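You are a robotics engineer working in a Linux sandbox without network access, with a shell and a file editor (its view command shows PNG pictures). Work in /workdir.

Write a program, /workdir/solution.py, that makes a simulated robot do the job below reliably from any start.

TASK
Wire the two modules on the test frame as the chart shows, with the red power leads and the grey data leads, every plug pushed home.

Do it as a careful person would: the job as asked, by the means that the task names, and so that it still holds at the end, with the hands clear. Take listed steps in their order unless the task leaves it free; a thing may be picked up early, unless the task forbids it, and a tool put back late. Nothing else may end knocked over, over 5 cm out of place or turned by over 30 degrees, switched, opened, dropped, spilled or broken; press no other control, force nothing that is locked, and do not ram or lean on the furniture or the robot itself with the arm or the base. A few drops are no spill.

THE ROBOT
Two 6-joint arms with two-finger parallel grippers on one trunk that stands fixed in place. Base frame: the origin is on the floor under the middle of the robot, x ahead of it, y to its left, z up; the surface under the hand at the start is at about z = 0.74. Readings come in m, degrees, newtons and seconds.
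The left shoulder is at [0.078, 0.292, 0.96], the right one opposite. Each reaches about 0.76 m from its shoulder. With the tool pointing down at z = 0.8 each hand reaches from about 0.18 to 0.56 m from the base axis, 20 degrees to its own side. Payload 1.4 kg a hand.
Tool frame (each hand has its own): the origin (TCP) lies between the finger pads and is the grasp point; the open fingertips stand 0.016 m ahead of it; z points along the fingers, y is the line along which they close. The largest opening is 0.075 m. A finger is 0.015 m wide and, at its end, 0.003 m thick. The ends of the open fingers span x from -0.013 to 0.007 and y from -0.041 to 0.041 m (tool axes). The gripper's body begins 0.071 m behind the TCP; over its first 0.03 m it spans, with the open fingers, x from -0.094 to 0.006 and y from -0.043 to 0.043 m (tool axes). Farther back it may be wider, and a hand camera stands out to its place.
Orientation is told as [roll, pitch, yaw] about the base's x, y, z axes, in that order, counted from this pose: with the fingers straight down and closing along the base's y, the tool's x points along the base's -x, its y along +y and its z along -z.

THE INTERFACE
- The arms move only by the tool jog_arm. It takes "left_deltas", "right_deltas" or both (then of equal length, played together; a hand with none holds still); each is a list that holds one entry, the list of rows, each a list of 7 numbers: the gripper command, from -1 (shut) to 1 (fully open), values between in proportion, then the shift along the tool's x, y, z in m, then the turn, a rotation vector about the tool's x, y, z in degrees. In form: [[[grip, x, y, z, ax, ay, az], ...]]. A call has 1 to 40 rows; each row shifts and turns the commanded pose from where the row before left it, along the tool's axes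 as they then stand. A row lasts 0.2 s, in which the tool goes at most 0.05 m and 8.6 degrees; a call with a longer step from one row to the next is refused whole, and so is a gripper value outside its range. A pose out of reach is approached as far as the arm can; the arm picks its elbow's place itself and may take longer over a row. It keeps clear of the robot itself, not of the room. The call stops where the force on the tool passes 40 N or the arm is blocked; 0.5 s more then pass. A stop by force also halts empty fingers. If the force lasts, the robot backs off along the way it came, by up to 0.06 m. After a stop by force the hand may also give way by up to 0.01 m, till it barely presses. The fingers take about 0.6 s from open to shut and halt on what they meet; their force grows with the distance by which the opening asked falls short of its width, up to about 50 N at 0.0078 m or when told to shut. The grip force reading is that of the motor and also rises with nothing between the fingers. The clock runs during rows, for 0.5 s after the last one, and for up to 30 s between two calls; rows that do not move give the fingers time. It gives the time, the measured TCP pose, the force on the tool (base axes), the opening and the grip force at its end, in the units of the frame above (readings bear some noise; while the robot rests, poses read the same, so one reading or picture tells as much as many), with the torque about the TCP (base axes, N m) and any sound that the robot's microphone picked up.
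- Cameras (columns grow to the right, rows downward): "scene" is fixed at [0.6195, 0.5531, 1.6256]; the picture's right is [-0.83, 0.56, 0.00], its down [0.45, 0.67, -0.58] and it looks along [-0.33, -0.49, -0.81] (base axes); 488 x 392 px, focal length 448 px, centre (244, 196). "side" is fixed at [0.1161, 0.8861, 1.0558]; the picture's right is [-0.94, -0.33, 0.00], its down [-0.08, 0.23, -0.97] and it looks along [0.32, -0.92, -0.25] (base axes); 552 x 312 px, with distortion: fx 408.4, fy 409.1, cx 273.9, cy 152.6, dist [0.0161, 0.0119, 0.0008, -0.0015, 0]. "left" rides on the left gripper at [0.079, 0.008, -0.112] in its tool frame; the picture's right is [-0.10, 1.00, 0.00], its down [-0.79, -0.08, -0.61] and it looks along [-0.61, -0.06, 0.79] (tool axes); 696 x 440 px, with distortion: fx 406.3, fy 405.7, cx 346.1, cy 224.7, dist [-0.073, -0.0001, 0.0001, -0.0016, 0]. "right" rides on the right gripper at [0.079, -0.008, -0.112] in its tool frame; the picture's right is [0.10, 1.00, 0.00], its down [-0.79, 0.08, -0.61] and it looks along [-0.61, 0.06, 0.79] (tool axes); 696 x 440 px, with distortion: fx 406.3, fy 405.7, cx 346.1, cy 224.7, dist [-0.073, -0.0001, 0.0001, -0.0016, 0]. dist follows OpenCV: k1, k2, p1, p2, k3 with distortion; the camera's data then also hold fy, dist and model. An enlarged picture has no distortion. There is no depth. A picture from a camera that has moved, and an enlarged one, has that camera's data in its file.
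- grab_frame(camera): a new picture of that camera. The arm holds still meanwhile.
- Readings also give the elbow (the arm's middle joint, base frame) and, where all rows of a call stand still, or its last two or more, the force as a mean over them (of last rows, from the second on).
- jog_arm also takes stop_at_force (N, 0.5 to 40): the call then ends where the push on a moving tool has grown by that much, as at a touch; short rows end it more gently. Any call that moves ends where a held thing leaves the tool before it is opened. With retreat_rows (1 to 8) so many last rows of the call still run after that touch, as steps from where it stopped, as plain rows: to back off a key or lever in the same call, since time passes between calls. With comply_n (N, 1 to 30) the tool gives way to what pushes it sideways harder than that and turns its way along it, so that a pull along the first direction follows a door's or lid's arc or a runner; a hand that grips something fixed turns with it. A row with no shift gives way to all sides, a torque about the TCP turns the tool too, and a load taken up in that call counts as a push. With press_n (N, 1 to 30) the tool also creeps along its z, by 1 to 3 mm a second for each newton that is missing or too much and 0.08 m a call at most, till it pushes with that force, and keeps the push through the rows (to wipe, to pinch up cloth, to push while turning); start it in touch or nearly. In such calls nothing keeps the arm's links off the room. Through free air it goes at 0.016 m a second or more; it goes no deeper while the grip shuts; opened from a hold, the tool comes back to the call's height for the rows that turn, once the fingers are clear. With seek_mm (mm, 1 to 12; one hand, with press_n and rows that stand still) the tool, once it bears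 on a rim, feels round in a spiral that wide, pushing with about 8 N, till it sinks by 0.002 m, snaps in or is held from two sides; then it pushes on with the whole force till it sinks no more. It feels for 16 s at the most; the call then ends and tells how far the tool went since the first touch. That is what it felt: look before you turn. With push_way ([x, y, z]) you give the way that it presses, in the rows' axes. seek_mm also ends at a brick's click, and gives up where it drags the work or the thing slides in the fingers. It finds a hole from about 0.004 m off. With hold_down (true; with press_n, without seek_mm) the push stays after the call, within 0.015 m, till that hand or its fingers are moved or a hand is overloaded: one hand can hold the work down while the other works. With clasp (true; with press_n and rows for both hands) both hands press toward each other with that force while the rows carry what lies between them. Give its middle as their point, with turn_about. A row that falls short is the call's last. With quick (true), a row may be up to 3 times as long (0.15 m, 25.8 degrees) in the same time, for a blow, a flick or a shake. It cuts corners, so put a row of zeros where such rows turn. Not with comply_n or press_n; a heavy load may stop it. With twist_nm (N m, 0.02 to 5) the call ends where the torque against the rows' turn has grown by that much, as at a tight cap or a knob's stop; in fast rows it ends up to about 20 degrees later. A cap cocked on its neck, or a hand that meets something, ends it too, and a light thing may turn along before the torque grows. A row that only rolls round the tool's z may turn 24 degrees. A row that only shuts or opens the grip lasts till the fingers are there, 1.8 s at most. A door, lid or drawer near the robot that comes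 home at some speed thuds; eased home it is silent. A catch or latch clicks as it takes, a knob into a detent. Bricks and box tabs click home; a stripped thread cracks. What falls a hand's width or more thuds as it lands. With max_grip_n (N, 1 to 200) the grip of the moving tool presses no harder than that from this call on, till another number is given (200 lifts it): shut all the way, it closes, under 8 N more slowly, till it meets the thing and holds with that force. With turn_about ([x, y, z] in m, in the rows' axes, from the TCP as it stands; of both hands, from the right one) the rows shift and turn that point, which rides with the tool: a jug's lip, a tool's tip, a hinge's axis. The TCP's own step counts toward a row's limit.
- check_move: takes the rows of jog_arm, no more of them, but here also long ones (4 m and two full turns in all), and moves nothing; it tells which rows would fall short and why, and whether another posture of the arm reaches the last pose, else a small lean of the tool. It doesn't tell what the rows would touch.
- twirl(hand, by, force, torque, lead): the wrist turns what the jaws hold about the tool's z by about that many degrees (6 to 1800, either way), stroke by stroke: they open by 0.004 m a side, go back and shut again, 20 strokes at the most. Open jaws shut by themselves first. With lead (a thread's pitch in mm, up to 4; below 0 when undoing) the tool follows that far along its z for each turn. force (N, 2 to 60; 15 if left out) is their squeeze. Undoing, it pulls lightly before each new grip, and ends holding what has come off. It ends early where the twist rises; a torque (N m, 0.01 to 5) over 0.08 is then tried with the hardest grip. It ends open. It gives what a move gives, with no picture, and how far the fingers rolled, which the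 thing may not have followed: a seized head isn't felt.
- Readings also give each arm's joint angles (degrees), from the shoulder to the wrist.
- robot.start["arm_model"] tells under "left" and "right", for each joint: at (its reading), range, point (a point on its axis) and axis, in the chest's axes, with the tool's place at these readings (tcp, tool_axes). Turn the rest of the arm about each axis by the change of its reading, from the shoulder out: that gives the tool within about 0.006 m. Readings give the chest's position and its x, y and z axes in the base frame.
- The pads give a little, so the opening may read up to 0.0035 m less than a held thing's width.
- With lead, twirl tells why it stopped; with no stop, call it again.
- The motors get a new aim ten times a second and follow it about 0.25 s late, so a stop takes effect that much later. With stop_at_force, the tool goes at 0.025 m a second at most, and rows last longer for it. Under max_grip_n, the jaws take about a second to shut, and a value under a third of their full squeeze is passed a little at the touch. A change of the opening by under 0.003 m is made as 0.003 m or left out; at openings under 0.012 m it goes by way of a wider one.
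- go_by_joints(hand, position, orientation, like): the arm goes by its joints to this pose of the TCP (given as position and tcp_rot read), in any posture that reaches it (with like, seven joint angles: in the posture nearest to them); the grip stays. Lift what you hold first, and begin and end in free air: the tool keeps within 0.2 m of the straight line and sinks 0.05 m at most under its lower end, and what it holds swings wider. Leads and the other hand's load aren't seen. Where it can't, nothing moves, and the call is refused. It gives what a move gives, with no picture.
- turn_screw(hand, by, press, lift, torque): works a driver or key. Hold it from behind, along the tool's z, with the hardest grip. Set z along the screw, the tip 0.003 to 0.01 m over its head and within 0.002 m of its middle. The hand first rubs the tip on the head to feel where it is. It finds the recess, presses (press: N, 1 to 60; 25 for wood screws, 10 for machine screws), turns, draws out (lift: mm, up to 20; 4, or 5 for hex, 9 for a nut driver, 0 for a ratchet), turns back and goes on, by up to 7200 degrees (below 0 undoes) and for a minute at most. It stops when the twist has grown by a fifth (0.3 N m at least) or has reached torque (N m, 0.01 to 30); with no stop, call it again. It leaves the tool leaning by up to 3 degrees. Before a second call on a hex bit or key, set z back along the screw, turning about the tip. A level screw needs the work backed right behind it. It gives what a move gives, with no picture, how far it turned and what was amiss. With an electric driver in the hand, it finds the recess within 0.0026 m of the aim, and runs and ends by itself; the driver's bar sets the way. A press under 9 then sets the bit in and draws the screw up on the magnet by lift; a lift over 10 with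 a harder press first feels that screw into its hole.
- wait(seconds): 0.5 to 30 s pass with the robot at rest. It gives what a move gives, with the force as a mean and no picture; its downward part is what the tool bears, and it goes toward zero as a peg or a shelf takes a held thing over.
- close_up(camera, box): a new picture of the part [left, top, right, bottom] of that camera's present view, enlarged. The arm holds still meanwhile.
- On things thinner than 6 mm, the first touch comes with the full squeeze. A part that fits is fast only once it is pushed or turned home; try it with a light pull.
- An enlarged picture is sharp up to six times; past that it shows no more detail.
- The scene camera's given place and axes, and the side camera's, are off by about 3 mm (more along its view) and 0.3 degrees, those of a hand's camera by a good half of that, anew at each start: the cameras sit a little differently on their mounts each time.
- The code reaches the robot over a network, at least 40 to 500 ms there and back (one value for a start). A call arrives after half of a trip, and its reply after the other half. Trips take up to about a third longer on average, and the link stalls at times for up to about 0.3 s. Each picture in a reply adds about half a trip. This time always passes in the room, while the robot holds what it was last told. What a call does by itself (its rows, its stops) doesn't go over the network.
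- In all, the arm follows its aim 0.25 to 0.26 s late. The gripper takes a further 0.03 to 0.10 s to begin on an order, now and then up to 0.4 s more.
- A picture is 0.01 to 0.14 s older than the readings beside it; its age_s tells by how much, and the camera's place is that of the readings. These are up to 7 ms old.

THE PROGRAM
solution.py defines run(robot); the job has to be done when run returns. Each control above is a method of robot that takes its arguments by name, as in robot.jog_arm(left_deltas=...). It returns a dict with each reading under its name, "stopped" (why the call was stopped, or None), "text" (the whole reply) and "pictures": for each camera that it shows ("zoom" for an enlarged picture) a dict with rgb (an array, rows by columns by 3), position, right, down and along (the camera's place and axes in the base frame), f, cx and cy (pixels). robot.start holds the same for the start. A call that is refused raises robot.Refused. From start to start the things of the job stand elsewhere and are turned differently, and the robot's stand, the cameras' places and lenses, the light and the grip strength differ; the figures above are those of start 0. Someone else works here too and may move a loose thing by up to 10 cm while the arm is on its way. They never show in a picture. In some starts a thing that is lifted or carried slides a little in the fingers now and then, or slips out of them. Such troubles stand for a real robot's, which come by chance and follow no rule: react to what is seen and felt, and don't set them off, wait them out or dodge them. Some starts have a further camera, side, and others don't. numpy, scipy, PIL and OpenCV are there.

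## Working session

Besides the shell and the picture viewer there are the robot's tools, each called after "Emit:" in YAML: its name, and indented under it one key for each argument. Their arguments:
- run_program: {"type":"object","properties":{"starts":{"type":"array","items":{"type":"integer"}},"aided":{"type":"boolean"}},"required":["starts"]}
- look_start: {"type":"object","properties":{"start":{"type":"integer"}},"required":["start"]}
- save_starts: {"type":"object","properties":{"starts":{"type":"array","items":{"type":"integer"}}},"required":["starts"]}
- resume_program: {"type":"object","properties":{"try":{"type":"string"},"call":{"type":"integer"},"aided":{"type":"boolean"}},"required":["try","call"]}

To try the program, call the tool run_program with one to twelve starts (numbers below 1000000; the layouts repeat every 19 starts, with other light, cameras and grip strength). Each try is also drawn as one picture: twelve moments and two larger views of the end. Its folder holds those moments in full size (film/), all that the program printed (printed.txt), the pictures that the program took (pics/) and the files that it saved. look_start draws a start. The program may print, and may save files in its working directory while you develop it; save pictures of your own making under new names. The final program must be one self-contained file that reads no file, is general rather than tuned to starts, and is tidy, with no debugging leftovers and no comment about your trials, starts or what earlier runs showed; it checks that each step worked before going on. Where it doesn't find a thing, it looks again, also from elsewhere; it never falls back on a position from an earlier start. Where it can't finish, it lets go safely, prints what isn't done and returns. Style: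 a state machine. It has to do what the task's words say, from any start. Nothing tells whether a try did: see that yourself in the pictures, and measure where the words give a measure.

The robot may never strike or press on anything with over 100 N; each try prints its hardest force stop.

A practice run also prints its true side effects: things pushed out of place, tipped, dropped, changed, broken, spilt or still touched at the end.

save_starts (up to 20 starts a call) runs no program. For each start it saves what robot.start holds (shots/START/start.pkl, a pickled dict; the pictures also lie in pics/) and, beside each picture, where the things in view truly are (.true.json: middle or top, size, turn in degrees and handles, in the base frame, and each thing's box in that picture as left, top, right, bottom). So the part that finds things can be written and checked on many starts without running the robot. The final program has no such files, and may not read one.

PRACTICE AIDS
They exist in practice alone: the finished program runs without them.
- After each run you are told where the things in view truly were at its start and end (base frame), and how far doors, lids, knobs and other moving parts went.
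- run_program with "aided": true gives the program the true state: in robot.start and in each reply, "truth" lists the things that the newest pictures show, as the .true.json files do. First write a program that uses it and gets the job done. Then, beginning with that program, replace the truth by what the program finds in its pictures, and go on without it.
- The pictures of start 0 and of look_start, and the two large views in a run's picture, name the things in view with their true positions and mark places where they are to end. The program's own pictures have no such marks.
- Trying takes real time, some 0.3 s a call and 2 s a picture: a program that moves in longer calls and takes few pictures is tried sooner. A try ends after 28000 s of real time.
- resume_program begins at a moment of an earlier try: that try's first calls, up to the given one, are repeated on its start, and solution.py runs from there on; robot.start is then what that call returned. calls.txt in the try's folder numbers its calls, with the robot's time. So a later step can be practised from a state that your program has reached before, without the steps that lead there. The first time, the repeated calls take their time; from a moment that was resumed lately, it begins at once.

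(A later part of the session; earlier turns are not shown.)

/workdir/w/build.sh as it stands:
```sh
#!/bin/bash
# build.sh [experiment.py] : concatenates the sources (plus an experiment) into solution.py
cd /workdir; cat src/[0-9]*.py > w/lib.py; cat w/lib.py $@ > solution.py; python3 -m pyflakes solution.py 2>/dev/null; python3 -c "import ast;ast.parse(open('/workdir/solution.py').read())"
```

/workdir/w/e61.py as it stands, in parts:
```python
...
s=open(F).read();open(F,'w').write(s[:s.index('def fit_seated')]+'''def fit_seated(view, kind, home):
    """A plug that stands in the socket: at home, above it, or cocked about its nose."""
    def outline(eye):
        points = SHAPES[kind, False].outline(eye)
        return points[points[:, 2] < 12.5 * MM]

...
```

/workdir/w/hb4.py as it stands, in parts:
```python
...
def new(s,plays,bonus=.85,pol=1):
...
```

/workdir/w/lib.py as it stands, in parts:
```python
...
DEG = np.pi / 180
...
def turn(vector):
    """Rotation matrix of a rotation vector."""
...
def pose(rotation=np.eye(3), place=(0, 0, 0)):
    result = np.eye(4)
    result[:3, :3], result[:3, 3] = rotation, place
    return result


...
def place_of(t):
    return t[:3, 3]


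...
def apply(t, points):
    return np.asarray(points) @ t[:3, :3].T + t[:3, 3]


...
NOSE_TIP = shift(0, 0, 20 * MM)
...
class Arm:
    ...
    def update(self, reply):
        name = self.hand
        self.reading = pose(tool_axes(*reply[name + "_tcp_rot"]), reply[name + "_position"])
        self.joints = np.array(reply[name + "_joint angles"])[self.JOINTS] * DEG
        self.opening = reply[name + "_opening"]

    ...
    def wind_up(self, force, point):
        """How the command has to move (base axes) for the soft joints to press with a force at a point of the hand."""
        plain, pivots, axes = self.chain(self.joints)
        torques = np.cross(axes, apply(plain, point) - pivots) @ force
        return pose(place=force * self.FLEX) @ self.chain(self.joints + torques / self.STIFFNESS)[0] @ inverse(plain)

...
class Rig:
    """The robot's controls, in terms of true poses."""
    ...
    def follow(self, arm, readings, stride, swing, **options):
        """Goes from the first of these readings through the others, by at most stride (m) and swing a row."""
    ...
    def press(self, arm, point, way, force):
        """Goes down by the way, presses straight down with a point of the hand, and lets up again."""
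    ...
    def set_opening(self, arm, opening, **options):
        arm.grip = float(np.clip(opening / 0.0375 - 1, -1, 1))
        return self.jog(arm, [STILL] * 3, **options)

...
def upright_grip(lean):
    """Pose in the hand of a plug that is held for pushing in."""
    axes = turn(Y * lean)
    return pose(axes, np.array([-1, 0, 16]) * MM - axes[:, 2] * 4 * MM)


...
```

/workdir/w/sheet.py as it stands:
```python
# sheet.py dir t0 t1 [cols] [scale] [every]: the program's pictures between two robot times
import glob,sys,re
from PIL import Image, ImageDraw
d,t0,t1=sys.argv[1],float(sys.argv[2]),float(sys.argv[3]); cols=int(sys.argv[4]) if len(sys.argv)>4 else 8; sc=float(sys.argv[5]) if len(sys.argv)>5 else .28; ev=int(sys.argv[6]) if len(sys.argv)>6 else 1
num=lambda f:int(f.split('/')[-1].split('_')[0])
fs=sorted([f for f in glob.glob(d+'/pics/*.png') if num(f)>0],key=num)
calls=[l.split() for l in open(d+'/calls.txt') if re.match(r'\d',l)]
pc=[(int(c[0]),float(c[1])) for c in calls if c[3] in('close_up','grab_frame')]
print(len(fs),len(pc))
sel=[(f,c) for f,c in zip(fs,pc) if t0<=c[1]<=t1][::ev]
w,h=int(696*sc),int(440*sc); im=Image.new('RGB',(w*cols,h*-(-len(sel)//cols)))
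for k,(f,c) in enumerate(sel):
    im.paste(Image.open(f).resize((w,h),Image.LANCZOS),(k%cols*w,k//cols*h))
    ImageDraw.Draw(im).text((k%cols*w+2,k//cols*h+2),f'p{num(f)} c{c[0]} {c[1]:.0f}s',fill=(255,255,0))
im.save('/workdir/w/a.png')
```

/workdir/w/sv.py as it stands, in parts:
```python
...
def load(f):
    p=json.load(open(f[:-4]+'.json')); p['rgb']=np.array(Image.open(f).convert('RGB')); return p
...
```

View /workdir/w/a.png

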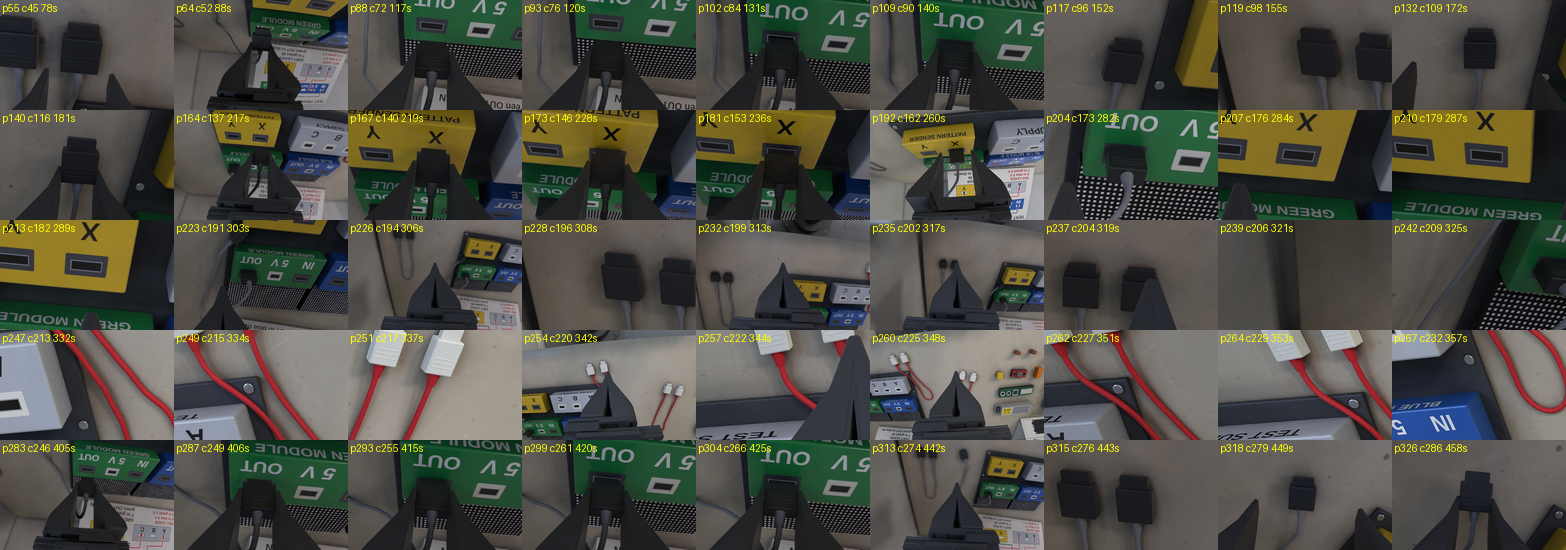

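```bash
cd /workdir; d=runs/061_start250875; sed -n 160,175p $d/calls.txt; python3 w/sheet.py $d 470 1000 9 0.25 2; cat src/40_arm.py
```

```text
160 253.9 s jog_arm
161 260.3 s jog_arm
162 260.5 s grab_frame
163 262.7 s jog_arm
164 263.6 s jog_arm
165 265.1 s jog_arm
166 267.8 s jog_arm
167 269.4 s jog_arm
168 271.1 s jog_arm
169 272.8 s jog_arm
170 277.5 s jog_arm
171 280.8 s jog_arm
172 281.0 s close_up
173 281.5 s close_up
174 283.6 s jog_arm
175 283.8 s close_up
755 755
# ---------------------------------------------------------------- the arms

class Arm:
    """An arm's kinematics, and the errors of its readings as learnt from pictures of the test frame.

    The errors are: joint offsets (6), sag of the joints under the hand's weight (6), a step
    of the arm's base (6) and a step of the hand (6).
    """

    JOINTS = [0, 1, 3, 4, 5, 6]
    ERROR_SPREAD = np.r_[np.array([2, 2, 2, 4, 3, 3]) * DEG, np.array([0.01, 3, 3, 12, 3, 3]) * DEG,
                         np.full(3, 0.7 * DEG), np.full(3, 16 * MM), np.full(3, 0.25 * DEG), np.full(3, 4 * MM)]
    UNEXPLAINED = spread(0.12, 0.35)
    STIFFNESS = np.array([400, 350, 350, 15, 12.5, 12.5])  # of the joints, N m a radian
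    LEAST_BEND = 42 * DEG  # of the elbow; a straighter arm doesn't follow its commands
    FLEX = 1 / 6000  # of the links, m a newton

    def __init__(self, hand, start):
        model = start["arm_model"][hand]
        chest = pose(np.array(start["chest axes"], float).T, start["chest position"])
        self.hand, self.grip = hand, 1.0
        self.rest = np.array(model["at"])[self.JOINTS] * DEG
        self.limits = np.array(model["range"])[self.JOINTS] * DEG
        self.limits[2, 0] = self.LEAST_BEND
        self.pivots = apply(chest, np.array(model["point"])[self.JOINTS])
        self.axes = unit(np.array(model["axis"], float)[self.JOINTS]) @ chest[:3, :3].T
        self.update(start)
        self.rest_pose = self.command = self.reading
        self.lens = start["pictures"][hand]
        self.given_mount = inverse(self.reading) @ given_camera_pose(self.lens)
        self.mount = self.given_mount
        self.errors, self.covariance = np.zeros(24), np.diag(self.ERROR_SPREAD ** 2)
        self.sightings = []

    def update(self, reply):
        name = self.hand
        self.reading = pose(tool_axes(*reply[name + "_tcp_rot"]), reply[name + "_position"])
        self.joints = np.array(reply[name + "_joint angles"])[self.JOINTS] * DEG
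        self.opening = reply[name + "_opening"]

    def chain(self, joints):
        """The tool's pose as it would read at these joint angles, and the joints' pivots and axes."""
        rotation, offset, pivots, axes = np.eye(3), np.zeros(3), [], []
        for pivot, axis, angle in zip(self.pivots, self.axes, joints - self.rest):
            pivots.append(rotation @ pivot + offset)
            axes.append(rotation @ axis)
            swing = turn(axes[-1] * angle)
            rotation, offset = swing @ rotation, swing @ (offset - pivots[-1]) + pivots[-1]
        return pose(rotation, offset) @ self.rest_pose, np.array(pivots), np.array(axes)

    def camera_at(self, joints, reading):
        """The camera's true pose at a reading, and how a step of it (base axes) depends on the errors."""
        plain, pivots, axes = self.chain(joints)
        weights = [(apply(plain, (-0.045, 0, -0.11)), 1.0, 6), (pivots[3], 0.7, 3), (pivots[2], 0.8, 2)]
        torques = sum(mass * (np.cross(at - pivots, -Z) * axes).sum(1) * (np.arange(6) < carriers)
                      for at, mass, carriers in weights)
        torques[1:3] -= (0.6, 0.35)
        bent, pivots, axes = self.chain(joints + self.errors[:6] + self.errors[6:12] * torques)
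        hand = from_step(self.errors[12:18]) @ bent @ inverse(plain) @ reading @ from_step(self.errors[18:])
        by_joint = np.c_[axes, np.cross(pivots, axes)].T
        return hand @ self.given_mount, np.hstack([by_joint, by_joint * torques, np.eye(6), adjoint(hand)])

    def tool_at(self, joints, reading):
        """The tool's true pose at a reading."""
        return self.camera_at(joints, reading)[0] @ inverse(self.mount)

    @property
    def tool(self):
        return self.tool_at(self.joints, self.reading)

    @property
    def camera(self):
        return self.camera_at(self.joints, self.reading)[0]

    def doubt(self, thing):
        """Covariance of a fixed thing's pose, in its own axes, as this arm's camera would see it."""
        camera, jacobian = self.camera_at(self.joints, self.reading)
        jacobian, own = adjoint(inverse(thing)) @ jacobian, adjoint(inverse(thing) @ camera)
        return jacobian @ self.covariance @ jacobian.T + 4 * own @ self.UNEXPLAINED @ own.T

    def learn(self, view, fit, frame):
        """Refits the errors with one more sighting of the test frame."""
        seen = inverse(view.pose) @ fit.pose
        own = adjoint(inverse(seen))
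        soften = np.linalg.inv(np.eye(6) + fit.information @ own @ self.UNEXPLAINED @ own.T)
        self.sightings.append((self.joints, self.reading, seen, soften @ fit.information, soften @ fit.pull))
        for _ in range(3 if len(self.sightings) < 6 else 1):
            information, pull = np.diag(self.ERROR_SPREAD ** -2), -self.errors / self.ERROR_SPREAD ** 2
            for joints, reading, seen, weight, offset in self.sightings:
                camera, jacobian = self.camera_at(joints, reading)
                jacobian = adjoint(inverse(frame)) @ jacobian
                information += jacobian.T @ weight @ jacobian
                pull += jacobian.T @ (weight @ step_between(camera @ seen, frame) - offset)
            self.covariance = np.linalg.inv(information)
            self.errors = self.errors + self.covariance @ pull

    def wind_up(self, force, point):
        """How the command has to move (base axes) for the soft joints to press with a force at a point of the hand."""
        plain, pivots, axes = self.chain(self.joints)
        torques = np.cross(axes, apply(plain, point) - pivots) @ force
        return pose(place=force * self.FLEX) @ self.chain(self.joints + torques / self.STIFFNESS)[0] @ inverse(plain)

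    def solve(self, reading, joints):
        """Joint angles for a reading, and their least margin to a limit (negative: out of reach)."""
        for _ in range(30):
            now, pivots, axes = self.chain(joints)
            step = step_between(now, reading)
            error = np.r_[0.2 * now[:3, :3] @ step[:3], now[:3, :3] @ step[3:]]
            if np.linalg.norm(error) < 2e-4:
                return joints, np.minimum(joints - self.limits[:, 0], self.limits[:, 1] - joints).min()
            jacobian = np.c_[0.2 * axes, np.cross(axes, now[:3, 3] - pivots)].T
            change = np.linalg.solve(jacobian.T @ jacobian + 2e-5 * np.eye(6), jacobian.T @ error)
            joints = joints + change * min(1, 0.4 / np.abs(change).max())
        return joints, -1.0

    def aim(self, tool, joints=None):
        """The reading, joint angles and joint margin at which the tool truly has this pose."""
        joints, reading = self.rest if joints is None else joints, tool
        for _ in range(3):
            reading = reading @ inverse(self.tool_at(joints, reading)) @ tool
            joints, margin = self.solve(reading, joints)
        return reading, joints, margin

    def eased(self, reading, joints):
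        """The reading, its joint angles and margin, leaning outward where the arm or the wrist needs it."""
        for _ in range(10):
            found, margin = self.solve(reading, joints)
            stretched = margin == -1 or found[2] < self.LEAST_BEND + DEG
            excess = 4 * DEG if stretched else found[3] - (self.limits[3, 1] - 1.5 * DEG)
            if excess < 0:
                break
            axis = unit(np.cross(reading[:3, 3] - self.pivots[0], Z))
            reading = pose(turn(axis * (excess + 0.3 * DEG)) @ reading[:3, :3], reading[:3, 3])
        return reading, found, margin
```

View /workdir/w/a.png

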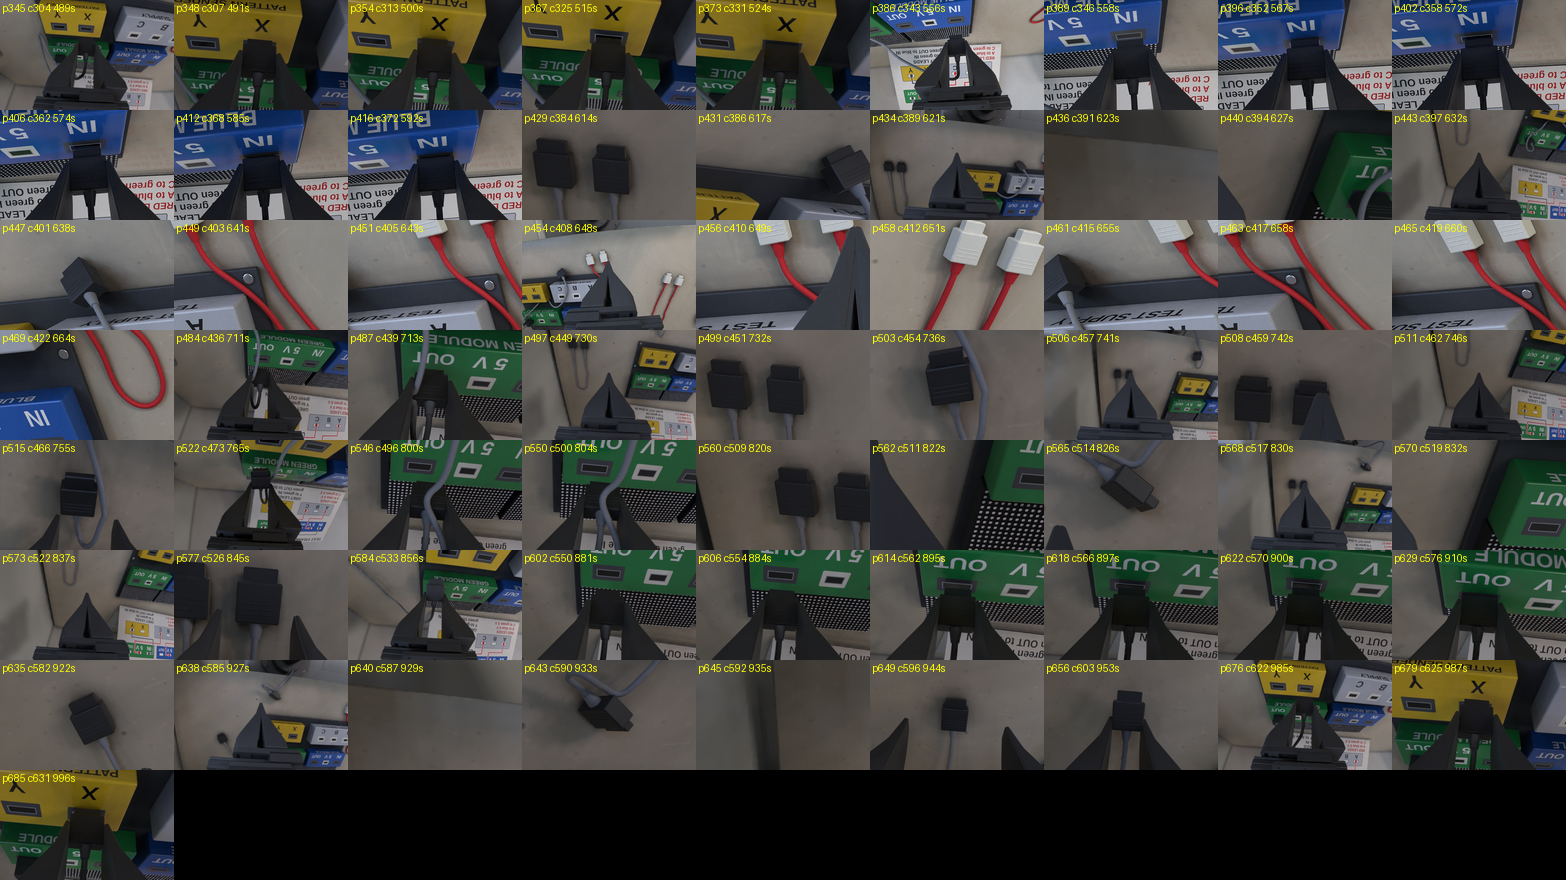

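```bash
cd /workdir; d=runs/061_start250875; p=$d/pics; sed -n '372,383p;422,449p' $d/calls.txt | tr '\n' ';'; w/m 3 0.7 $p/412_zoom.png $p/416_zoom.png $p/418_zoom.png $p/484_right.png $p/487_zoom.png $p/497_right.png $p/506_right.png $p/546_zoom.png $p/568_right.png; ls $p | sed -n '/^41[0-9]/p;/^42[0-9]/p' | grep png | tr '\n' ' '; sed -n 1,100p src/80_find.py
```

```text
372 591.5 s close_up;373 593.2 s jog_arm;374 594.6 s jog_arm;375 596.2 s jog_arm;376 597.5 s jog_arm;377 602.0 s jog_arm;378 603.6 s jog_arm;379 605.1 s jog_arm;380 607.0 s jog_arm;381 611.5 s jog_arm;382 613.5 s jog_arm;383 613.7 s grab_frame;422 664.3 s close_up;423 668.8 s jog_arm;424 674.5 s jog_arm;425 674.7 s grab_frame;426 676.9 s jog_arm;427 677.8 s jog_arm;428 679.2 s jog_arm;429 682.1 s jog_arm;430 684.0 s jog_arm;431 692.4 s jog_arm;432 696.0 s wait;433 704.7 s jog_arm;434 707.8 s jog_arm;435 711.1 s jog_arm;436 711.3 s grab_frame;437 711.7 s close_up;438 713.1 s jog_arm;439 713.2 s close_up;440 714.6 s jog_arm;441 714.8 s close_up;442 717.0 s jog_arm;443 718.5 s jog_arm;444 722.3 s jog_arm;445 723.8 s jog_arm;446 725.2 s jog_arm;447 727.1 s jog_arm;448 730.2 s jog_arm;449 730.4 s grab_frame;412_zoom.png 414_zoom.png 416_zoom.png 428_right.png 429_zoom.png # ---------------------------------------------------------------- finding loose plugs

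ALL_HEADINGS = np.arange(0, 360, 10) * DEG
TABLE_CORNER = np.array([-180, -464]) * MM  # the near right one, in the test frame's axes


def peaks_of(score, least):
    """The cells at which a map peaks above the least, the highest first."""
    peaks = (score == cv2.dilate(score, np.ones((13, 13)))) & (score > least)
    return np.argwhere(peaks)[np.argsort(-score[peaks])]


def blobs(mark, usable, least):
    """The cells round which a patch of a plug's size stands out from its ground."""
    mark = np.where(usable, mark - np.median(mark[usable]), 0)
    ground = (cv2.medianBlur(np.clip(128 + 80 * mark, 0, 255).astype(np.uint8), 41) - 128.0) / 80
    contrast = cv2.GaussianBlur(((mark - ground) * usable).astype(np.float32), (0, 0), 1)
    core = cv2.erode(contrast, cv2.getStructuringElement(cv2.MORPH_ELLIPSE, (7, 7)))
    return peaks_of(cv2.GaussianBlur(np.maximum(core, 0), (0, 0), 2.5), least)


def cable_ends(cable):
    """The cells just beyond the ends of the lines in a map."""
    offsets = np.mgrid[-9:10, -9:10].astype(np.float32)
    disc = np.float32(np.hypot(*offsets) < 9.5)
    amount = cv2.filter2D(cable, -1, disc)
    inward = np.dstack([cv2.filter2D(cable, -1, disc * each) for each in offsets]) / (amount[..., None] + 5)
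    cells = peaks_of(cv2.GaussianBlur(np.linalg.norm(inward, axis=2) * cable * (amount < 100), (0, 0), 1.5), 1.5)
    return np.clip(np.round(cells - 9 * unit(inward[tuple(cells.T)])), 0, np.subtract(cable.shape, 1)).astype(int)


def plug_spots(view, kind, frame, terrain):
    """Likely places of plugs on the table: dark patches for data; ends of red cables and white patches for power."""
    colours, shown, places = view.from_above((0.12, -0.6), (0.64, 0.6), TABLE_Z + 7 * MM, 1.5 * MM)
    usable = shown & (apply(inverse(frame), places)[..., :2] > TABLE_CORNER).all(-1)
    usable[usable] = ~terrain.hides(view.eye, places[usable] - 3 * MM * Z)
    if usable.sum() < 500:
        return []
    level = np.log(colours + 8)
    if kind == "data":
        cells = blobs(-level.mean(2), usable, 0.2)
    else:
        red = level[..., 0] - level[..., 1:].max(2)
        cable = np.clip((red - np.median(red[usable])) / 0.3 - 1, 0, 1) * shown
        cells = np.vstack([cable_ends(np.float32(cable)), blobs(level[..., 2], usable, 0.07)])
    spots = []
    for cell in map(tuple, cells):
        if usable[cell] and all(np.linalg.norm(places[cell] - spot) > 16 * MM for spot in spots):
            spots.append(places[cell])
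    return spots


def unlike_a_pair(one, other):
    """How far (mm) two plugs are from lying side by side like those of one lead."""
    first, second = attitude(one)[0], attitude(other)[0]
    turned = wrapped(first - second)
    along, across, _ = turn(-Z * (second + turned / 2)) @ (place_of(one) - place_of(other)) / MM
    return np.linalg.norm([along, abs(across) - 42, min(0.3 * abs(turned) / DEG, 20)])


def loose_end(plugs, before, count):
    """Which plug belongs to the lead that has one end plugged in; None if that can't be told.

    There should be count plugs. That lead has been dragged since they lay at the poses before,
    while the plugs of an untouched lead lie where they were, or at least side by side.
    """
    moved = [k for k, plug in enumerate(plugs) if count == 1 or all(gap(plug, old)[0] > 12 * MM for old in before)]
    if len(moved) == 1 and (count == 1 or len(plugs) >= len(before) > 0):
        return moved[0]
    single = [k for k in range(3) if len(plugs) == 3 and unlike_a_pair(plugs[k - 1], plugs[k - 2]) < 10]
    return single[0] if len(single) == 1 else None


def by_likeness(plug, others):
    """The other plugs, beginning with the one that is likeliest to be the other end of this one's lead."""
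    return sorted(others, key=lambda other: unlike_a_pair(plug, other))


def crossing(plug, others):
    """The place where the plug's lead may lie across another one; None if it lies clear."""
    others = by_likeness(plug, others)
    if len(others) < 2:
        return None
    own = trails([plug, others[0]])
    near = cdist(own, trails(others[1:])).min(1) < 12 * MM
    return own[near].mean(0) if near.any() else None


def open_spot(frame, side, loose):
    """Where to let a hanging plug down: on this side of the test frame, and clear of the loose leads if it can be."""
    def score(spot):
        track = spot + np.outer((0, 0.03, 0.06, 0.09), (1, 0))
        from_plugs = cdist(track, trails(loose)[::19]).min(initial=0.05)
        from_cables = cdist(track, trails(loose)).min(initial=0.03)
        return from_plugs + 0.3 * from_cables - 0.15 * abs(spot[1] - frame[1, 3] - 0.27 * side)

    spots = [np.array([x, frame[1, 3] + side * y]) for x in (0.26, 0.3) for y in np.arange(0.23, 0.4, 0.02)]
    return max(spots, key=score)
```

View /workdir/w/a.png

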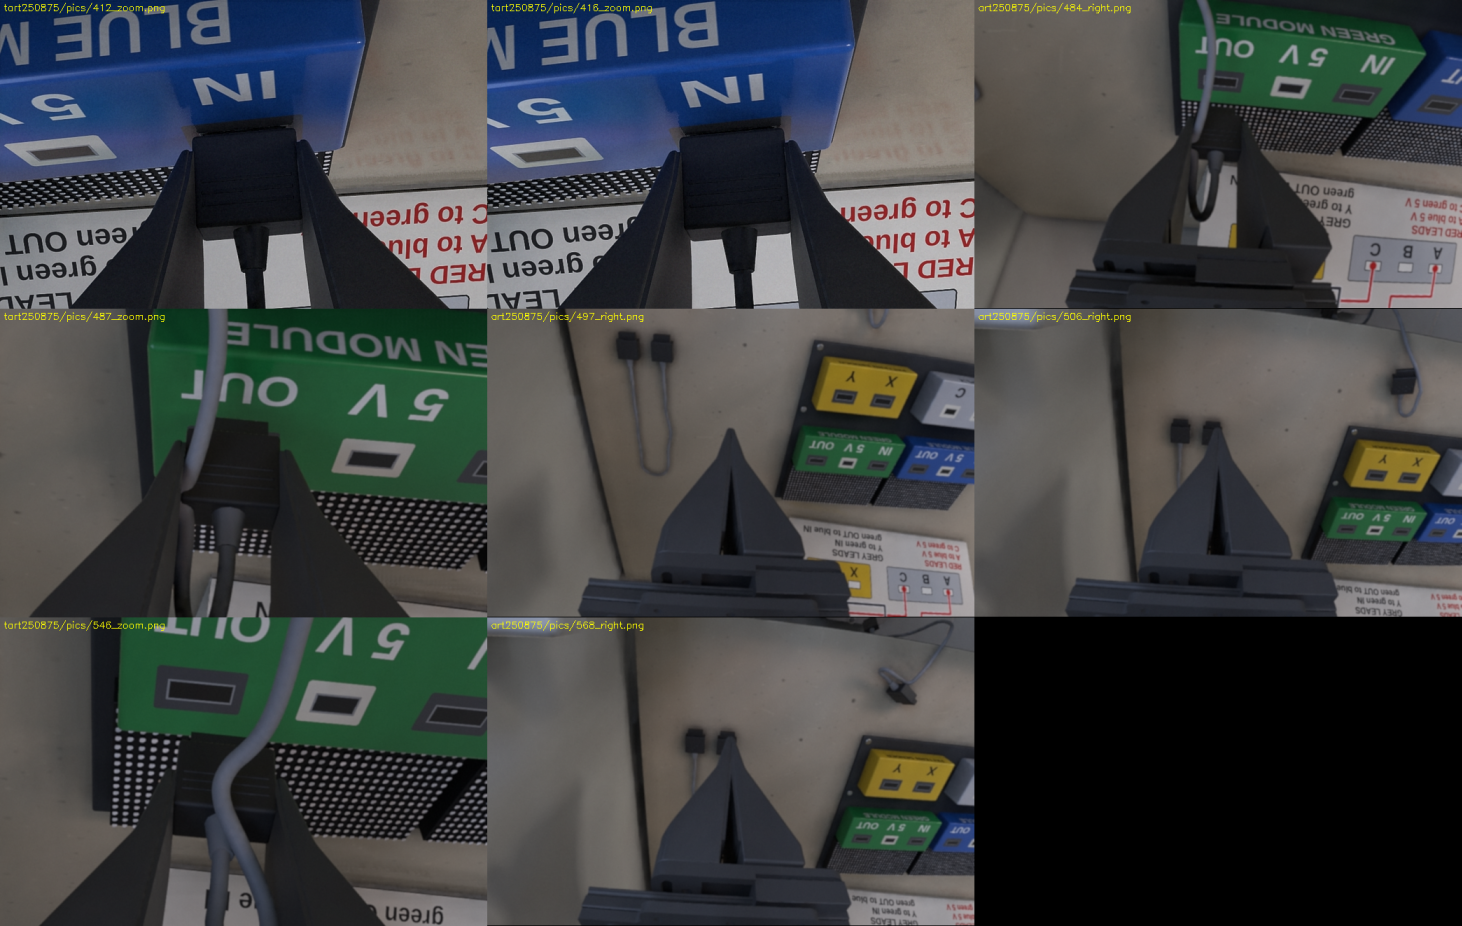

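```bash
cd /workdir; d=runs/061_start250875; sed -n '337,377p' $d/calls.txt | awk '{printf "%s %s %s; ",$1,$2,substr($4,1,3)}'; python3 - <<'E'
import glob,re
from PIL import Image, ImageDraw
d='/workdir/runs/061_start250875'
num=lambda f:int(f.split('/')[-1].split('_')[0])
fs=[f for f in sorted(glob.glob(d+'/pics/*.png'),key=num) if 387<=num(f)<=416]
W=250;im=Image.new('RGB',(W*6,W*-(-len(fs)//6)))
for k,f in enumerate(fs):
    im.paste(Image.open(f).crop((200,70,500,370)).resize((W,W),Image.LANCZOS).point(lambda v:255*(v/255)**.6),(k%6*W,k//6*W)); ImageDraw.Draw(im).text((k%6*W+2,k//6*W+2),str(num(f)),fill=(255,255,0))
im.save('/workdir/w/a.png')
E
cat w/spy.py w/dev.py w/b w/x1.py | head -230
```

```text
337 544.6 gra; 338 546.9 jog; 339 547.8 jog; 340 549.6 jog; 341 552.3 jog; 342 556.0 jog; 343 556.2 gra; 344 556.6 clo; 345 558.0 jog; 346 558.1 clo; 347 559.5 jog; 348 559.6 clo; 349 562.1 jog; 350 565.4 jog; 351 566.4 jog; 352 566.7 clo; 353 568.3 jog; 354 569.4 jog; 355 570.2 jog; 356 570.4 clo; 357 571.5 jog; 358 571.8 clo; 359 572.9 jog; 360 573.1 clo; 361 574.2 jog; 362 574.4 clo; 363 577.8 jog; 364 579.1 jog; 365 579.3 clo; 366 582.6 jog; 367 584.7 jog; 368 584.9 clo; 369 588.0 jog; 370 588.2 clo; 371 591.4 jog; 372 591.5 clo; 373 593.2 jog; 374 594.6 jog; 375 596.2 jog; 376 597.5 jog; 377 602.0 jog; 
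import pickle as _pk
np.set_printoptions(precision=1,suppress=True,linewidth=200)
cv2.setNumThreads(1)
LIMIT=1300
def _small(rep):
    if not isinstance(rep,dict) or not rep.get('pictures'): return rep
    return {**rep,'pictures':{k:{**p,'rgb':cv2.imencode('.jpg',np.asarray(p['rgb'],np.uint8),[1,96,cv2.IMWRITE_JPEG_SAMPLING_FACTOR,cv2.IMWRITE_JPEG_SAMPLING_FACTOR_444])[1]} for k,p in rep['pictures'].items()}}
class Spy:
    def __init__(s,robot):
        s.r=robot;s.start=robot.start;s.Refused=robot.Refused;s.f=open('spy.pkl','wb');_pk.dump(_small(s.start),s.f);s.n=0;s.last={};s.truth=[]
    def __getattr__(s,name):
        def call(**k):
            s.n+=1;s.made=s.__dict__.get('made',0)+1
            if s.made>LIMIT: raise SystemError('call limit')
            try: rep=getattr(s.r,name)(**k)
            except s.Refused as e:
                _pk.dump((name,k,str(e)),s.f);s.f.flush();raise
            if rep.get('pictures'): s.truth=rep.get('truth') or []
            _pk.dump((name,k,_small(rep)),s.f);s.f.flush();s.last=rep;return rep
        return call
_N=[0]
def dots(v,*fs,name=None,gain=None,text=''):
    gain=gain or min(3,150/max(20,np.percentile(v.rgb,70)))
    im=np.clip(v.rgb[:,:,::-1]*gain*(1-.25*v.blocked[...,None]),0,255).astype(np.uint8).copy()
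    for f in fs:
      if f is not None and f.amount:
        for p,a in zip(v.project(apply(f.pose,f.points[:,:3])),f.agrees): cv2.circle(im,tuple(map(int,np.clip((p-.5)*8,-9e4,9e4))),9,(0,255,0) if a else (0,0,255),-1,cv2.LINE_AA,3)
    cv2.putText(im,f'{name} {text}',(5,im.shape[0]-10),0,.6,(0,255,255),2)
    if name: cv2.imwrite(f'v{name}.jpg',im)
    return im
def sv(step): return step*np.r_[[1/DEG]*3,[1e3]*3]

# ---- development wrappers
import time as _t, sys as _sys, traceback as _tb
_LOG=open('log.txt','w');_SUM=open('sum.txt','w');_J=[None]
def _n(): return _J[0].rig.robot.n
def log(*a): print('[%d]'%_n(),*a,file=_LOG,flush=True)
def note(s): print(s,end=' ',file=_SUM,flush=True)
def _wrap(name,after):
    f=globals()[name]
    def g(*a,**k):
        t=_t.process_time();r=f(*a,**k);after(r,_t.process_time()-t,*a,**k);return r
    globals()[name]=g
def _fr(p): return apply(inverse(_J[0].frame),p)*1e3
def _near(p):
    T=[t for t in _J[0].rig.robot.truth if 'plug' in t['name']]
    if not T: return ''
    t=min(T,key=lambda t:np.linalg.norm(np.array(t['centre'])-p));d=(np.array(t['centre'])-p)*1e3
    return 'true %s%s yaw %.0f tilt %.0f'%(t['name'][0],d,wrapped((t['yaw']-90)*DEG)/DEG,t.get('tilt',0)) if np.linalg.norm(d)<40 else 'FALSE'
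def _a_frame(f,t,v,F,d):
    if f is None: log('  frame none');dots(v,name='%03d'%_n());return
    log('  frame',sv(step_between(F,f.pose)),'%.2f %d %.1fs'%(f.support,f.amount,t));dots(v,f,name='%03d'%_n(),text='frame %.2f'%f.support)
def _a_plug(f,t,v,shape,C,*a,**k):
    if f is None: log('  plug none');dots(v,name='%03d'%_n());return
    log('  plug',_fr(f.pose[:3,3]),np.array(attitude(f.pose))/DEG,'%.2f %d %.1fs'%(f.support,f.amount,t),_near(f.pose[:3,3]));dots(v,f,name='%03d'%_n(),text='plug %.2f'%f.support)
def _a_held(f,t,v,shape,tool,*a):
    if f is not None:
        H=inverse(tool)@f.pose;log('  held lean %.1f'%(lean_of(H)/DEG),H[:3,3]*1e3,'open %.1f'%(_J[0].arm.opening*1e3))
        dots(v,f,name='%03d'%_n(),text='held %.2f lean %.0f'%(f.support,lean_of(H)/DEG))
def _a_grasp(g,t,*a): len(a)>4 or log('  grasp',g and (g.quarter,g.lean,g.depth,round(g.roll/DEG)),'%.1fs'%t)
def _a_spots(r,t,v,*a):
    log('  spots',_fr(r)[:,:2].round().astype(int).tolist() if len(r) else [],'%.1fs'%t)
_wrap('fit_frame',_a_frame);_wrap('fit_plug',_a_plug);_wrap('fit_held',_a_held);_wrap('plan_grasp',_a_grasp);_wrap('plug_spots',_a_spots)
_wrap('plan_slide',lambda r,t,*a:log('  slide',r and (r[1]*1e3,Rotation.from_matrix(r[0][:3,:3]@np.diag([-1,1,-1.])).as_euler('xyz',degrees=True)),'%.1fs'%t))
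_wrap('fit_fingers',lambda f,t,v,arm:(log('  fingers',sv(step_between(arm.camera@inverse(arm.given_mount),f.pose)),'%.2f'%f.support),dots(v,f,name='%03d'%_n())))
def _method(cls,name,before=None,after=None):
    f=getattr(cls,name)
    def g(s,*a,**k):
        if before: before(s,*a,**k)
        try: r=f(s,*a,**k)
        except (Setback,s.rig.robot.Refused if cls is Job else Setback) as e:
            if name in STATES and e is not s.__dict__.get('_e'): s._e=e;log('SETBACK',e);note('!!%d:%s!!'%(_n(),str(e)[:70]));s._fails=getattr(s,'_fails',0)+1;_snapshot(s)
            raise
        if after: after(s,r,*a,**k)
        return r
    g.__name__=name;setattr(cls,name,g)
STATES=[n for n in list(Job.__dict__)[list(Job.__dict__).index('locate'):] if not n.startswith('_')]
SKIP=3
def _enter(name):
    def f(s):
        log(name,s.arm and s.arm.hand,getattr(s,'socket',''))
        if name in('survey','grip','verify'): note('\n%d %s'%(_n(),name[0].upper()))
        elif name in('pivot','present','lay_down','finish','slide','lay_out','brush','start_over'): note('%s%d'%({'pivot':'pv','present':'pr'}.get(name,name),_n()))
        elif name=='release': note('OK:%s'%s.socket)
        if name not in('locate','assign','take','release'):
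            d={k:v for k,v in s.__dict__.items() if k not in('rig','locate','_e')};_pk.dump((name,_plain(d),_plain(s.rig.arms)),open('state%d.pkl'%_n(),'wb'))
    return f
def _plain(o):
    if isinstance(o,Arm): return('Arm',o.hand,o.__dict__)
    if isinstance(o,Shape): return('Shape',o.kind,o.edgewise)
    if isinstance(o,Grasp): return None
    if isinstance(o,dict): return{k:_plain(v) for k,v in o.items()}
    return o
for _k in STATES: _method(Job,_k,_enter(_k))
def _true_height(s,socket):
    h=seat(s.frame,socket,0)[:3,3];T=[t for t in s.rig.robot.truth if 'plug' in t['name']]
    if not T: return ''
    t=min(T,key=lambda t:np.linalg.norm(np.array(t['centre'])-h));return '%.0f'%(t['centre'][2]*1e3-SOCKETS[socket][1][2]-753)
_method(Job,'sight_socket',after=lambda s,r:log('  miss',sv(s.miss),s.arm.force,'true h',_true_height(s,s.socket)))
_method(Job,'push',before=lambda s,f,*a:f==TRIAL_PUSH and note('(%.1f,%.1f)'%tuple(s.miss[3:5]*1e3)),after=lambda s,r,f,*a:note('%s%.1f|%s'%({3:'f',12:'t%.1f,%.1f,'%tuple(s.miss[3:5]*1e3),30:'F',38:'H'}[f],r*1e3,_true_height(s,s.socket))))
_method(Job,'sight_seated',after=lambda s,r,k:(note('%s=%s|%s'%(k,None if r is None else '%.1f'%(r*1e3),_true_height(s,k))),log('  seated',k,r)))
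_wrap('fit_seated',lambda f,t,v,k,h:(log('  seated fit',sv(step_between(h,f.pose)),'%.2f'%f.support),dots(v,f,name='%03d'%_n(),text='seated %.2f'%f.support)))
_method(Job,'sight_held',after=lambda s,r,*a:note('H%.0f(%.0f,%.0f)'%(lean_of(s.held)/DEG,s.held[0,3]*1e3,s.held[2,3]*1e3)))
_method(Job,'inspect',after=lambda s,r:note('%s(%.0f,%.0f,h%.0f,t%.0f,r%.0f)q%dl%d'%(s.kind[0],*_fr(s.plug[:3,3])[:2],wrapped(attitude(s.plug)[0]-np.pi)/DEG,attitude(s.plug)[1]/DEG,attitude(s.plug)[2]/DEG,*((s.grasp.quarter,s.grasp.lean) if s.grasp else (9,99)))))
_method(Job,'survey',after=lambda s,r:(log('  pick',_fr(s.plug[:3,3]),'others',[_fr(p[:3,3])[:2].round().tolist() for p in s.loose]),_snapshot(s) if SNAP else 0))
def _a_jog(s,r,arm,steps,**k):
    h=s.robot.last.get('heard')
    if r or h or np.abs(arm.force).max()>10: log('  jog',k or '',arm.force,'%.1f'%(arm.opening*1e3),h or '',(r or '')[:150])
    if h: note('*' if h=='snap' else '<%s>'%h)
    if r and k.get('stop_at_force',0)>15: note('<held %d>'%_n())
_method(Rig,'jog',after=_a_jog)
SNAP=True
def _snapshot(s,r=None):
    if s.frame is None: return
    v=View(s.rig.robot.start['pictures']['scene']);v=View(s.rig.picture('scene',v.box_round(apply(s.frame,box_corners(-120,200,-330,330,0,60)))));dots(v,name='%03ds'%_n())
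RESUME=None
def run(robot):
    try:
        if RESUME is None: j=_J[0]=Job(Spy(robot));j.run()
        else:
            import os;k=os.getcwd().split('_start')[1].split('/')[0];name,n=RESUME;n=n[int(k)] if isinstance(n,dict) else n
            folder='/workdir/runs/%s_start%s/'%(name,k)
            name,d,arms=_pk.load(open(folder+'state%d.pkl'%n,'rb'));j=_J[0]=Job.__new__(Job);j.reseated=[];j.picked=[];r=j.rig=Rig.__new__(Rig);r.robot=Spy(robot);r.robot.n=n;r.heard='';r.arms={}
            r.robot.start=_pk.load(open(folder+'spy.pkl','rb'))
            for p in r.robot.start['pictures'].values(): p['rgb']=cv2.imdecode(p['rgb'],1)
            r.robot.f=open('spy.pkl','wb');_pk.dump(_small(r.robot.start),r.robot.f)
            for h in HANDS: a=r.arms[h]=Arm.__new__(Arm);a.__dict__=arms[h][2]
            for k,v in d.items(): setattr(j,k,r.arms[v[1]] if isinstance(v,tuple) and isinstance(v[0],str) and v[:1]==('Arm',) else SHAPES[v[1:]] if isinstance(v,tuple) and isinstance(v[0],str) and v[:1]==('Shape',) else v)
            j._fails=0;j.pops=j.snaps=0;j.locate=getattr(j,globals().get('BEGIN') or name);j.run()
    except SystemError as e: note('LIMIT');_J[0].rig.robot.made=-9
    except Exception: log(_tb.format_exc());note('CRASH');print(_tb.format_exc()[-600:])
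    note('END%d'%_n());_J[0].rig.robot.made=-9;_snapshot(_J[0])
#!/bin/bash
# b [run call] : builds the development version, resumed from a saved state if given (run = '043')
cd /workdir; w/build.sh w/spy.py w/dev.py $EXTRA
sed -i 's/^            agrees = found & /            self.points = points; self.agrees = agrees = found \& /; s/^        self.opening = reply\[name + "_opening"\]/&; self.force = np.array(reply[name + "_ft_force"])/' solution.py
if [ -n "$1" ]; then echo "RESUME=('$1',$2)" >> solution.py; fi
LIMIT=220
_method(Job,'nose_to',after=lambda s,r,spot,h:h==1*MM and (s.sight_socket(),))
```

View /workdir/w/a.png

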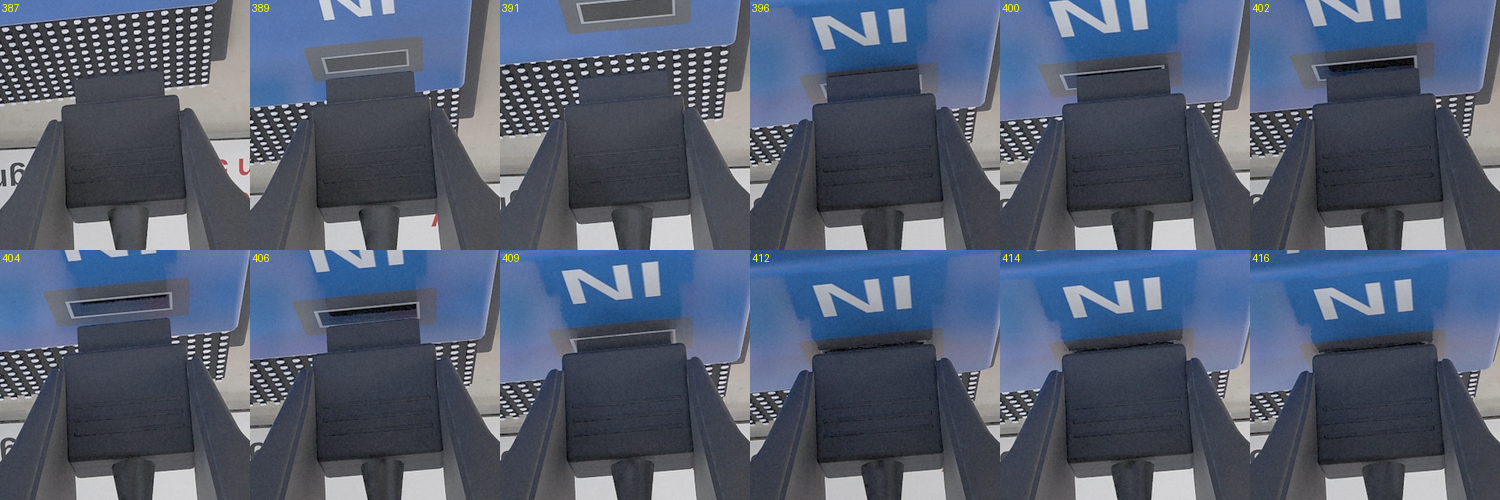

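```bash
cd /workdir; cat > solution.py <<'E'
def show(r):
    print({k: r.get(k) for k in ("clock", "left_position", "left_tcp_rot", "left_ft_force", "left_ft_torque", "left_opening", "left_gripper_force", "heard", "stopped")})
def run(robot):
    show(robot.start)
    show(robot.wait(seconds=1))
E
```

```text
(no output)
```

Emit:
resume_program:
  try: "061_start250875"
  call: 366

```text
start 250875: the program ran to its end; ended at 584 s after 1 calls; force stops 0; side effects: tw grey0 b is still touched; tw grey0 is still touched; picture: runs/062_start250875/film.png
truly, at the start (base frame, m): red power lead middle [0.518, 0.297, 0.743]; power plug middle [0.414, 0.347, 0.746], turned -105.0 degrees; power plug middle [0.403, 0.307, 0.746], turned -105.0 degrees; red power lead middle [0.424, 0.128, 0.744]; power plug middle [0.318, 0.109, 0.746], turned -84.0 degrees; power plug middle [0.322, 0.067, 0.746], turned -84.0 degrees; grey data lead middle [0.439, -0.258, 0.743]; data plug middle [0.325, -0.228, 0.746], turned -89.0 degrees; data plug middle [0.326, -0.27, 0.746], turned -89.0 degrees; grey data lead middle [0.512, -0.433, 0.743]; data plug middle [0.397, -0.413, 0.746], turned -89.0 degrees; data plug middle [0.398, -0.455, 0.746], turned -89.0 degrees; relay middle [0.405, 0.445, 0.752], turned -89.0 degrees; fuse middle [0.325, 0.495, 0.752], turned -87.0 degrees
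truly, at the end (base frame, m): red power lead middle [0.518, 0.297, 0.743]; power plug middle [0.414, 0.347, 0.746], turned -105.0 degrees; power plug middle [0.403, 0.307, 0.746], turned -105.0 degrees; red power lead middle [0.424, 0.128, 0.744]; power plug middle [0.318, 0.109, 0.746], turned -84.0 degrees; power plug middle [0.322, 0.067, 0.746], turned -84.0 degrees; grey data lead middle [0.521, -0.075, 0.808]; data plug middle [0.522, -0.19, 0.789], turned -91.0 degrees; data plug middle [0.52, 0.07, 0.792], turned -90.0 degrees; grey data lead middle [0.512, -0.433, 0.743]; data plug middle [0.397, -0.413, 0.746], turned -89.0 degrees; data plug middle [0.398, -0.455, 0.746], turned -89.0 degrees; wiring chart middle [0.8, 0.007, 0.873], turned -97.0 degrees; relay middle [0.405, 0.445, 0.752], turned -89.0 degrees
{'clock': 582.6, 'left_position': [0.5009, 0.0749, 0.7828], 'left_tcp_rot': [-1.1, -37.4, -0.6], 'left_ft_force': [1.9, -1.8, 26.1], 'left_ft_torque': [0.06, -0.34, 0.04], 'left_opening': 0.0251, 'left_gripper_force': 49.9, 'heard': None, 'stopped': None}
{'clock': 584.3, 'left_position': [0.5009, 0.075, 0.7828], 'left_tcp_rot': [-1.1, -37.4, -0.6], 'left_ft_force': [1.5, -1.2, 25.5], 'left_ft_torque': [0.11, -0.37, -0.04], 'left_opening': 0.0251, 'left_gripper_force': 49.7, 'heard': None, 'stopped': None}
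```

Emit:
resume_program:
  try: "061_start250875"
  call: 371

```text
start 250875: the program ran to its end; ended at 593 s after 1 calls; force stops 2, the hardest at 44 N; side effects: tw grey0 b is still touched; tw grey0 is still touched; picture: runs/063_start250875/film.png
truly, at the start (base frame, m): red power lead middle [0.518, 0.297, 0.743]; power plug middle [0.414, 0.347, 0.746], turned -105.0 degrees; power plug middle [0.403, 0.307, 0.746], turned -105.0 degrees; red power lead middle [0.424, 0.128, 0.744]; power plug middle [0.318, 0.109, 0.746], turned -84.0 degrees; power plug middle [0.322, 0.067, 0.746], turned -84.0 degrees; grey data lead middle [0.439, -0.258, 0.743]; data plug middle [0.325, -0.228, 0.746], turned -89.0 degrees; data plug middle [0.326, -0.27, 0.746], turned -89.0 degrees; grey data lead middle [0.512, -0.433, 0.743]; data plug middle [0.397, -0.413, 0.746], turned -89.0 degrees; data plug middle [0.398, -0.455, 0.746], turned -89.0 degrees; relay middle [0.405, 0.445, 0.752], turned -89.0 degrees; fuse middle [0.325, 0.495, 0.752], turned -87.0 degrees
truly, at the end (base frame, m): red power lead middle [0.518, 0.297, 0.743]; power plug middle [0.414, 0.347, 0.746], turned -105.0 degrees; power plug middle [0.403, 0.307, 0.746], turned -105.0 degrees; red power lead middle [0.424, 0.128, 0.744]; power plug middle [0.318, 0.109, 0.746], turned -84.0 degrees; power plug middle [0.322, 0.067, 0.746], turned -84.0 degrees; grey data lead middle [0.52, -0.076, 0.808]; data plug middle [0.522, -0.19, 0.789], turned -91.0 degrees; data plug middle [0.52, 0.07, 0.791], turned -90.0 degrees; grey data lead middle [0.512, -0.433, 0.743]; data plug middle [0.397, -0.413, 0.746], turned -89.0 degrees; data plug middle [0.398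, -0.455, 0.746], turned -89.0 degrees; wiring chart middle [0.8, 0.007, 0.873], turned -97.0 degrees; relay middle [0.405, 0.445, 0.752], turned -89.0 degrees
{'clock': 591.4, 'left_position': [0.5098, 0.0716, 0.7926], 'left_tcp_rot': [-1.5, -40.7, 0.3], 'left_ft_force': [-9.2, 1.6, 17.5], 'left_ft_torque': [-0.11, 0.0, 0.06], 'left_opening': 0.0251, 'left_gripper_force': 49.9, 'heard': None, 'stopped': 'stopped in row 11 (left hand): the force on the tool passed its limit at 42 N (the readings are from after the stop); the commanded pose is now the measured one'}
{'clock': 593.0, 'left_position': [0.5096, 0.0714, 0.7927], 'left_tcp_rot': [-1.5, -40.6, 0.3], 'left_ft_force': [-9.5, 2.2, 16.8], 'left_ft_torque': [-0.04, -0.06, 0.0], 'left_opening': 0.0251, 'left_gripper_force': 50.2, 'heard': None, 'stopped': None}
```

```bash
cd /workdir; w/build.sh; diff solution.py backup_lib.py && echo restored; ls runs | tail -4
```

```text
restored
061_start952753
061_start979656
062_start250875
063_start250875
```

Emit:
save_starts:
  starts: [250875]

```text
shots/250875: start.pkl, pics/000_scene.true.json, pics/000_right.true.json, pics/000_left.true.json, pics/000_side.true.json
```

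```bash
cd /workdir; cat > w/xa.py <<'E'
import pickle
np.set_printoptions(precision=1,suppress=True,linewidth=200)
MODE='rock'
class R:
    def __init__(s,robot):
        s.r=robot; s.start=pickle.load(open('/workdir/shots/250875/start.pkl','rb')); s.Refused=robot.Refused
    def __getattr__(s,n):
        def call(**k):
            r=getattr(s.r,n)(**k)
            if n=='jog_arm': print(np.array(r['left_position'])*1e3,r['left_tcp_rot'],r['left_ft_force'],r['left_opening'],r.get('heard'),(r['stopped'] or '')[:90])
            return r
        return call
def run(robot):
    rig=Rig(R(robot)); arm=rig.arms['left']; arm.update(robot.start); arm.command=arm.reading; arm.grip=-1.0
    nose=place_of(upright_grip(33*DEG)@NOSE_TIP)
    if MODE=='rock':
        base=arm.reading; tip=apply(base,nose)
        def at(f,v): return arm.wind_up(-Z*f,nose)@pose(place=tip)@pose(turn(np.array(v)*DEG))@pose(place=-tip)@base
        last=arm.reading
        for f,v in ((12,(0,0,0)),(12,(0,4,0)),(12,(0,8,0)),(12,(0,-4,0)),(12,(4,2,0)),(12,(-4,2,0)),(12,(0,0,0))):
            nxt=at(f,v); print(f,v,end=' ')
            if rig.follow(arm,[last,nxt],0.003,1.5*DEG): nxt=arm.reading
            last=nxt
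            if 'snap' in rig.heard: break
    else:
        rig.set_opening(arm,0.031); rig.set_opening(arm,0.031); rig.set_opening(arm,0)
        for f in (30,38):
            rig.press(arm,nose,0,f)
            if 'snap' in rig.heard: break
E
w/build.sh w/xa.py
```

```text
(no output)
```

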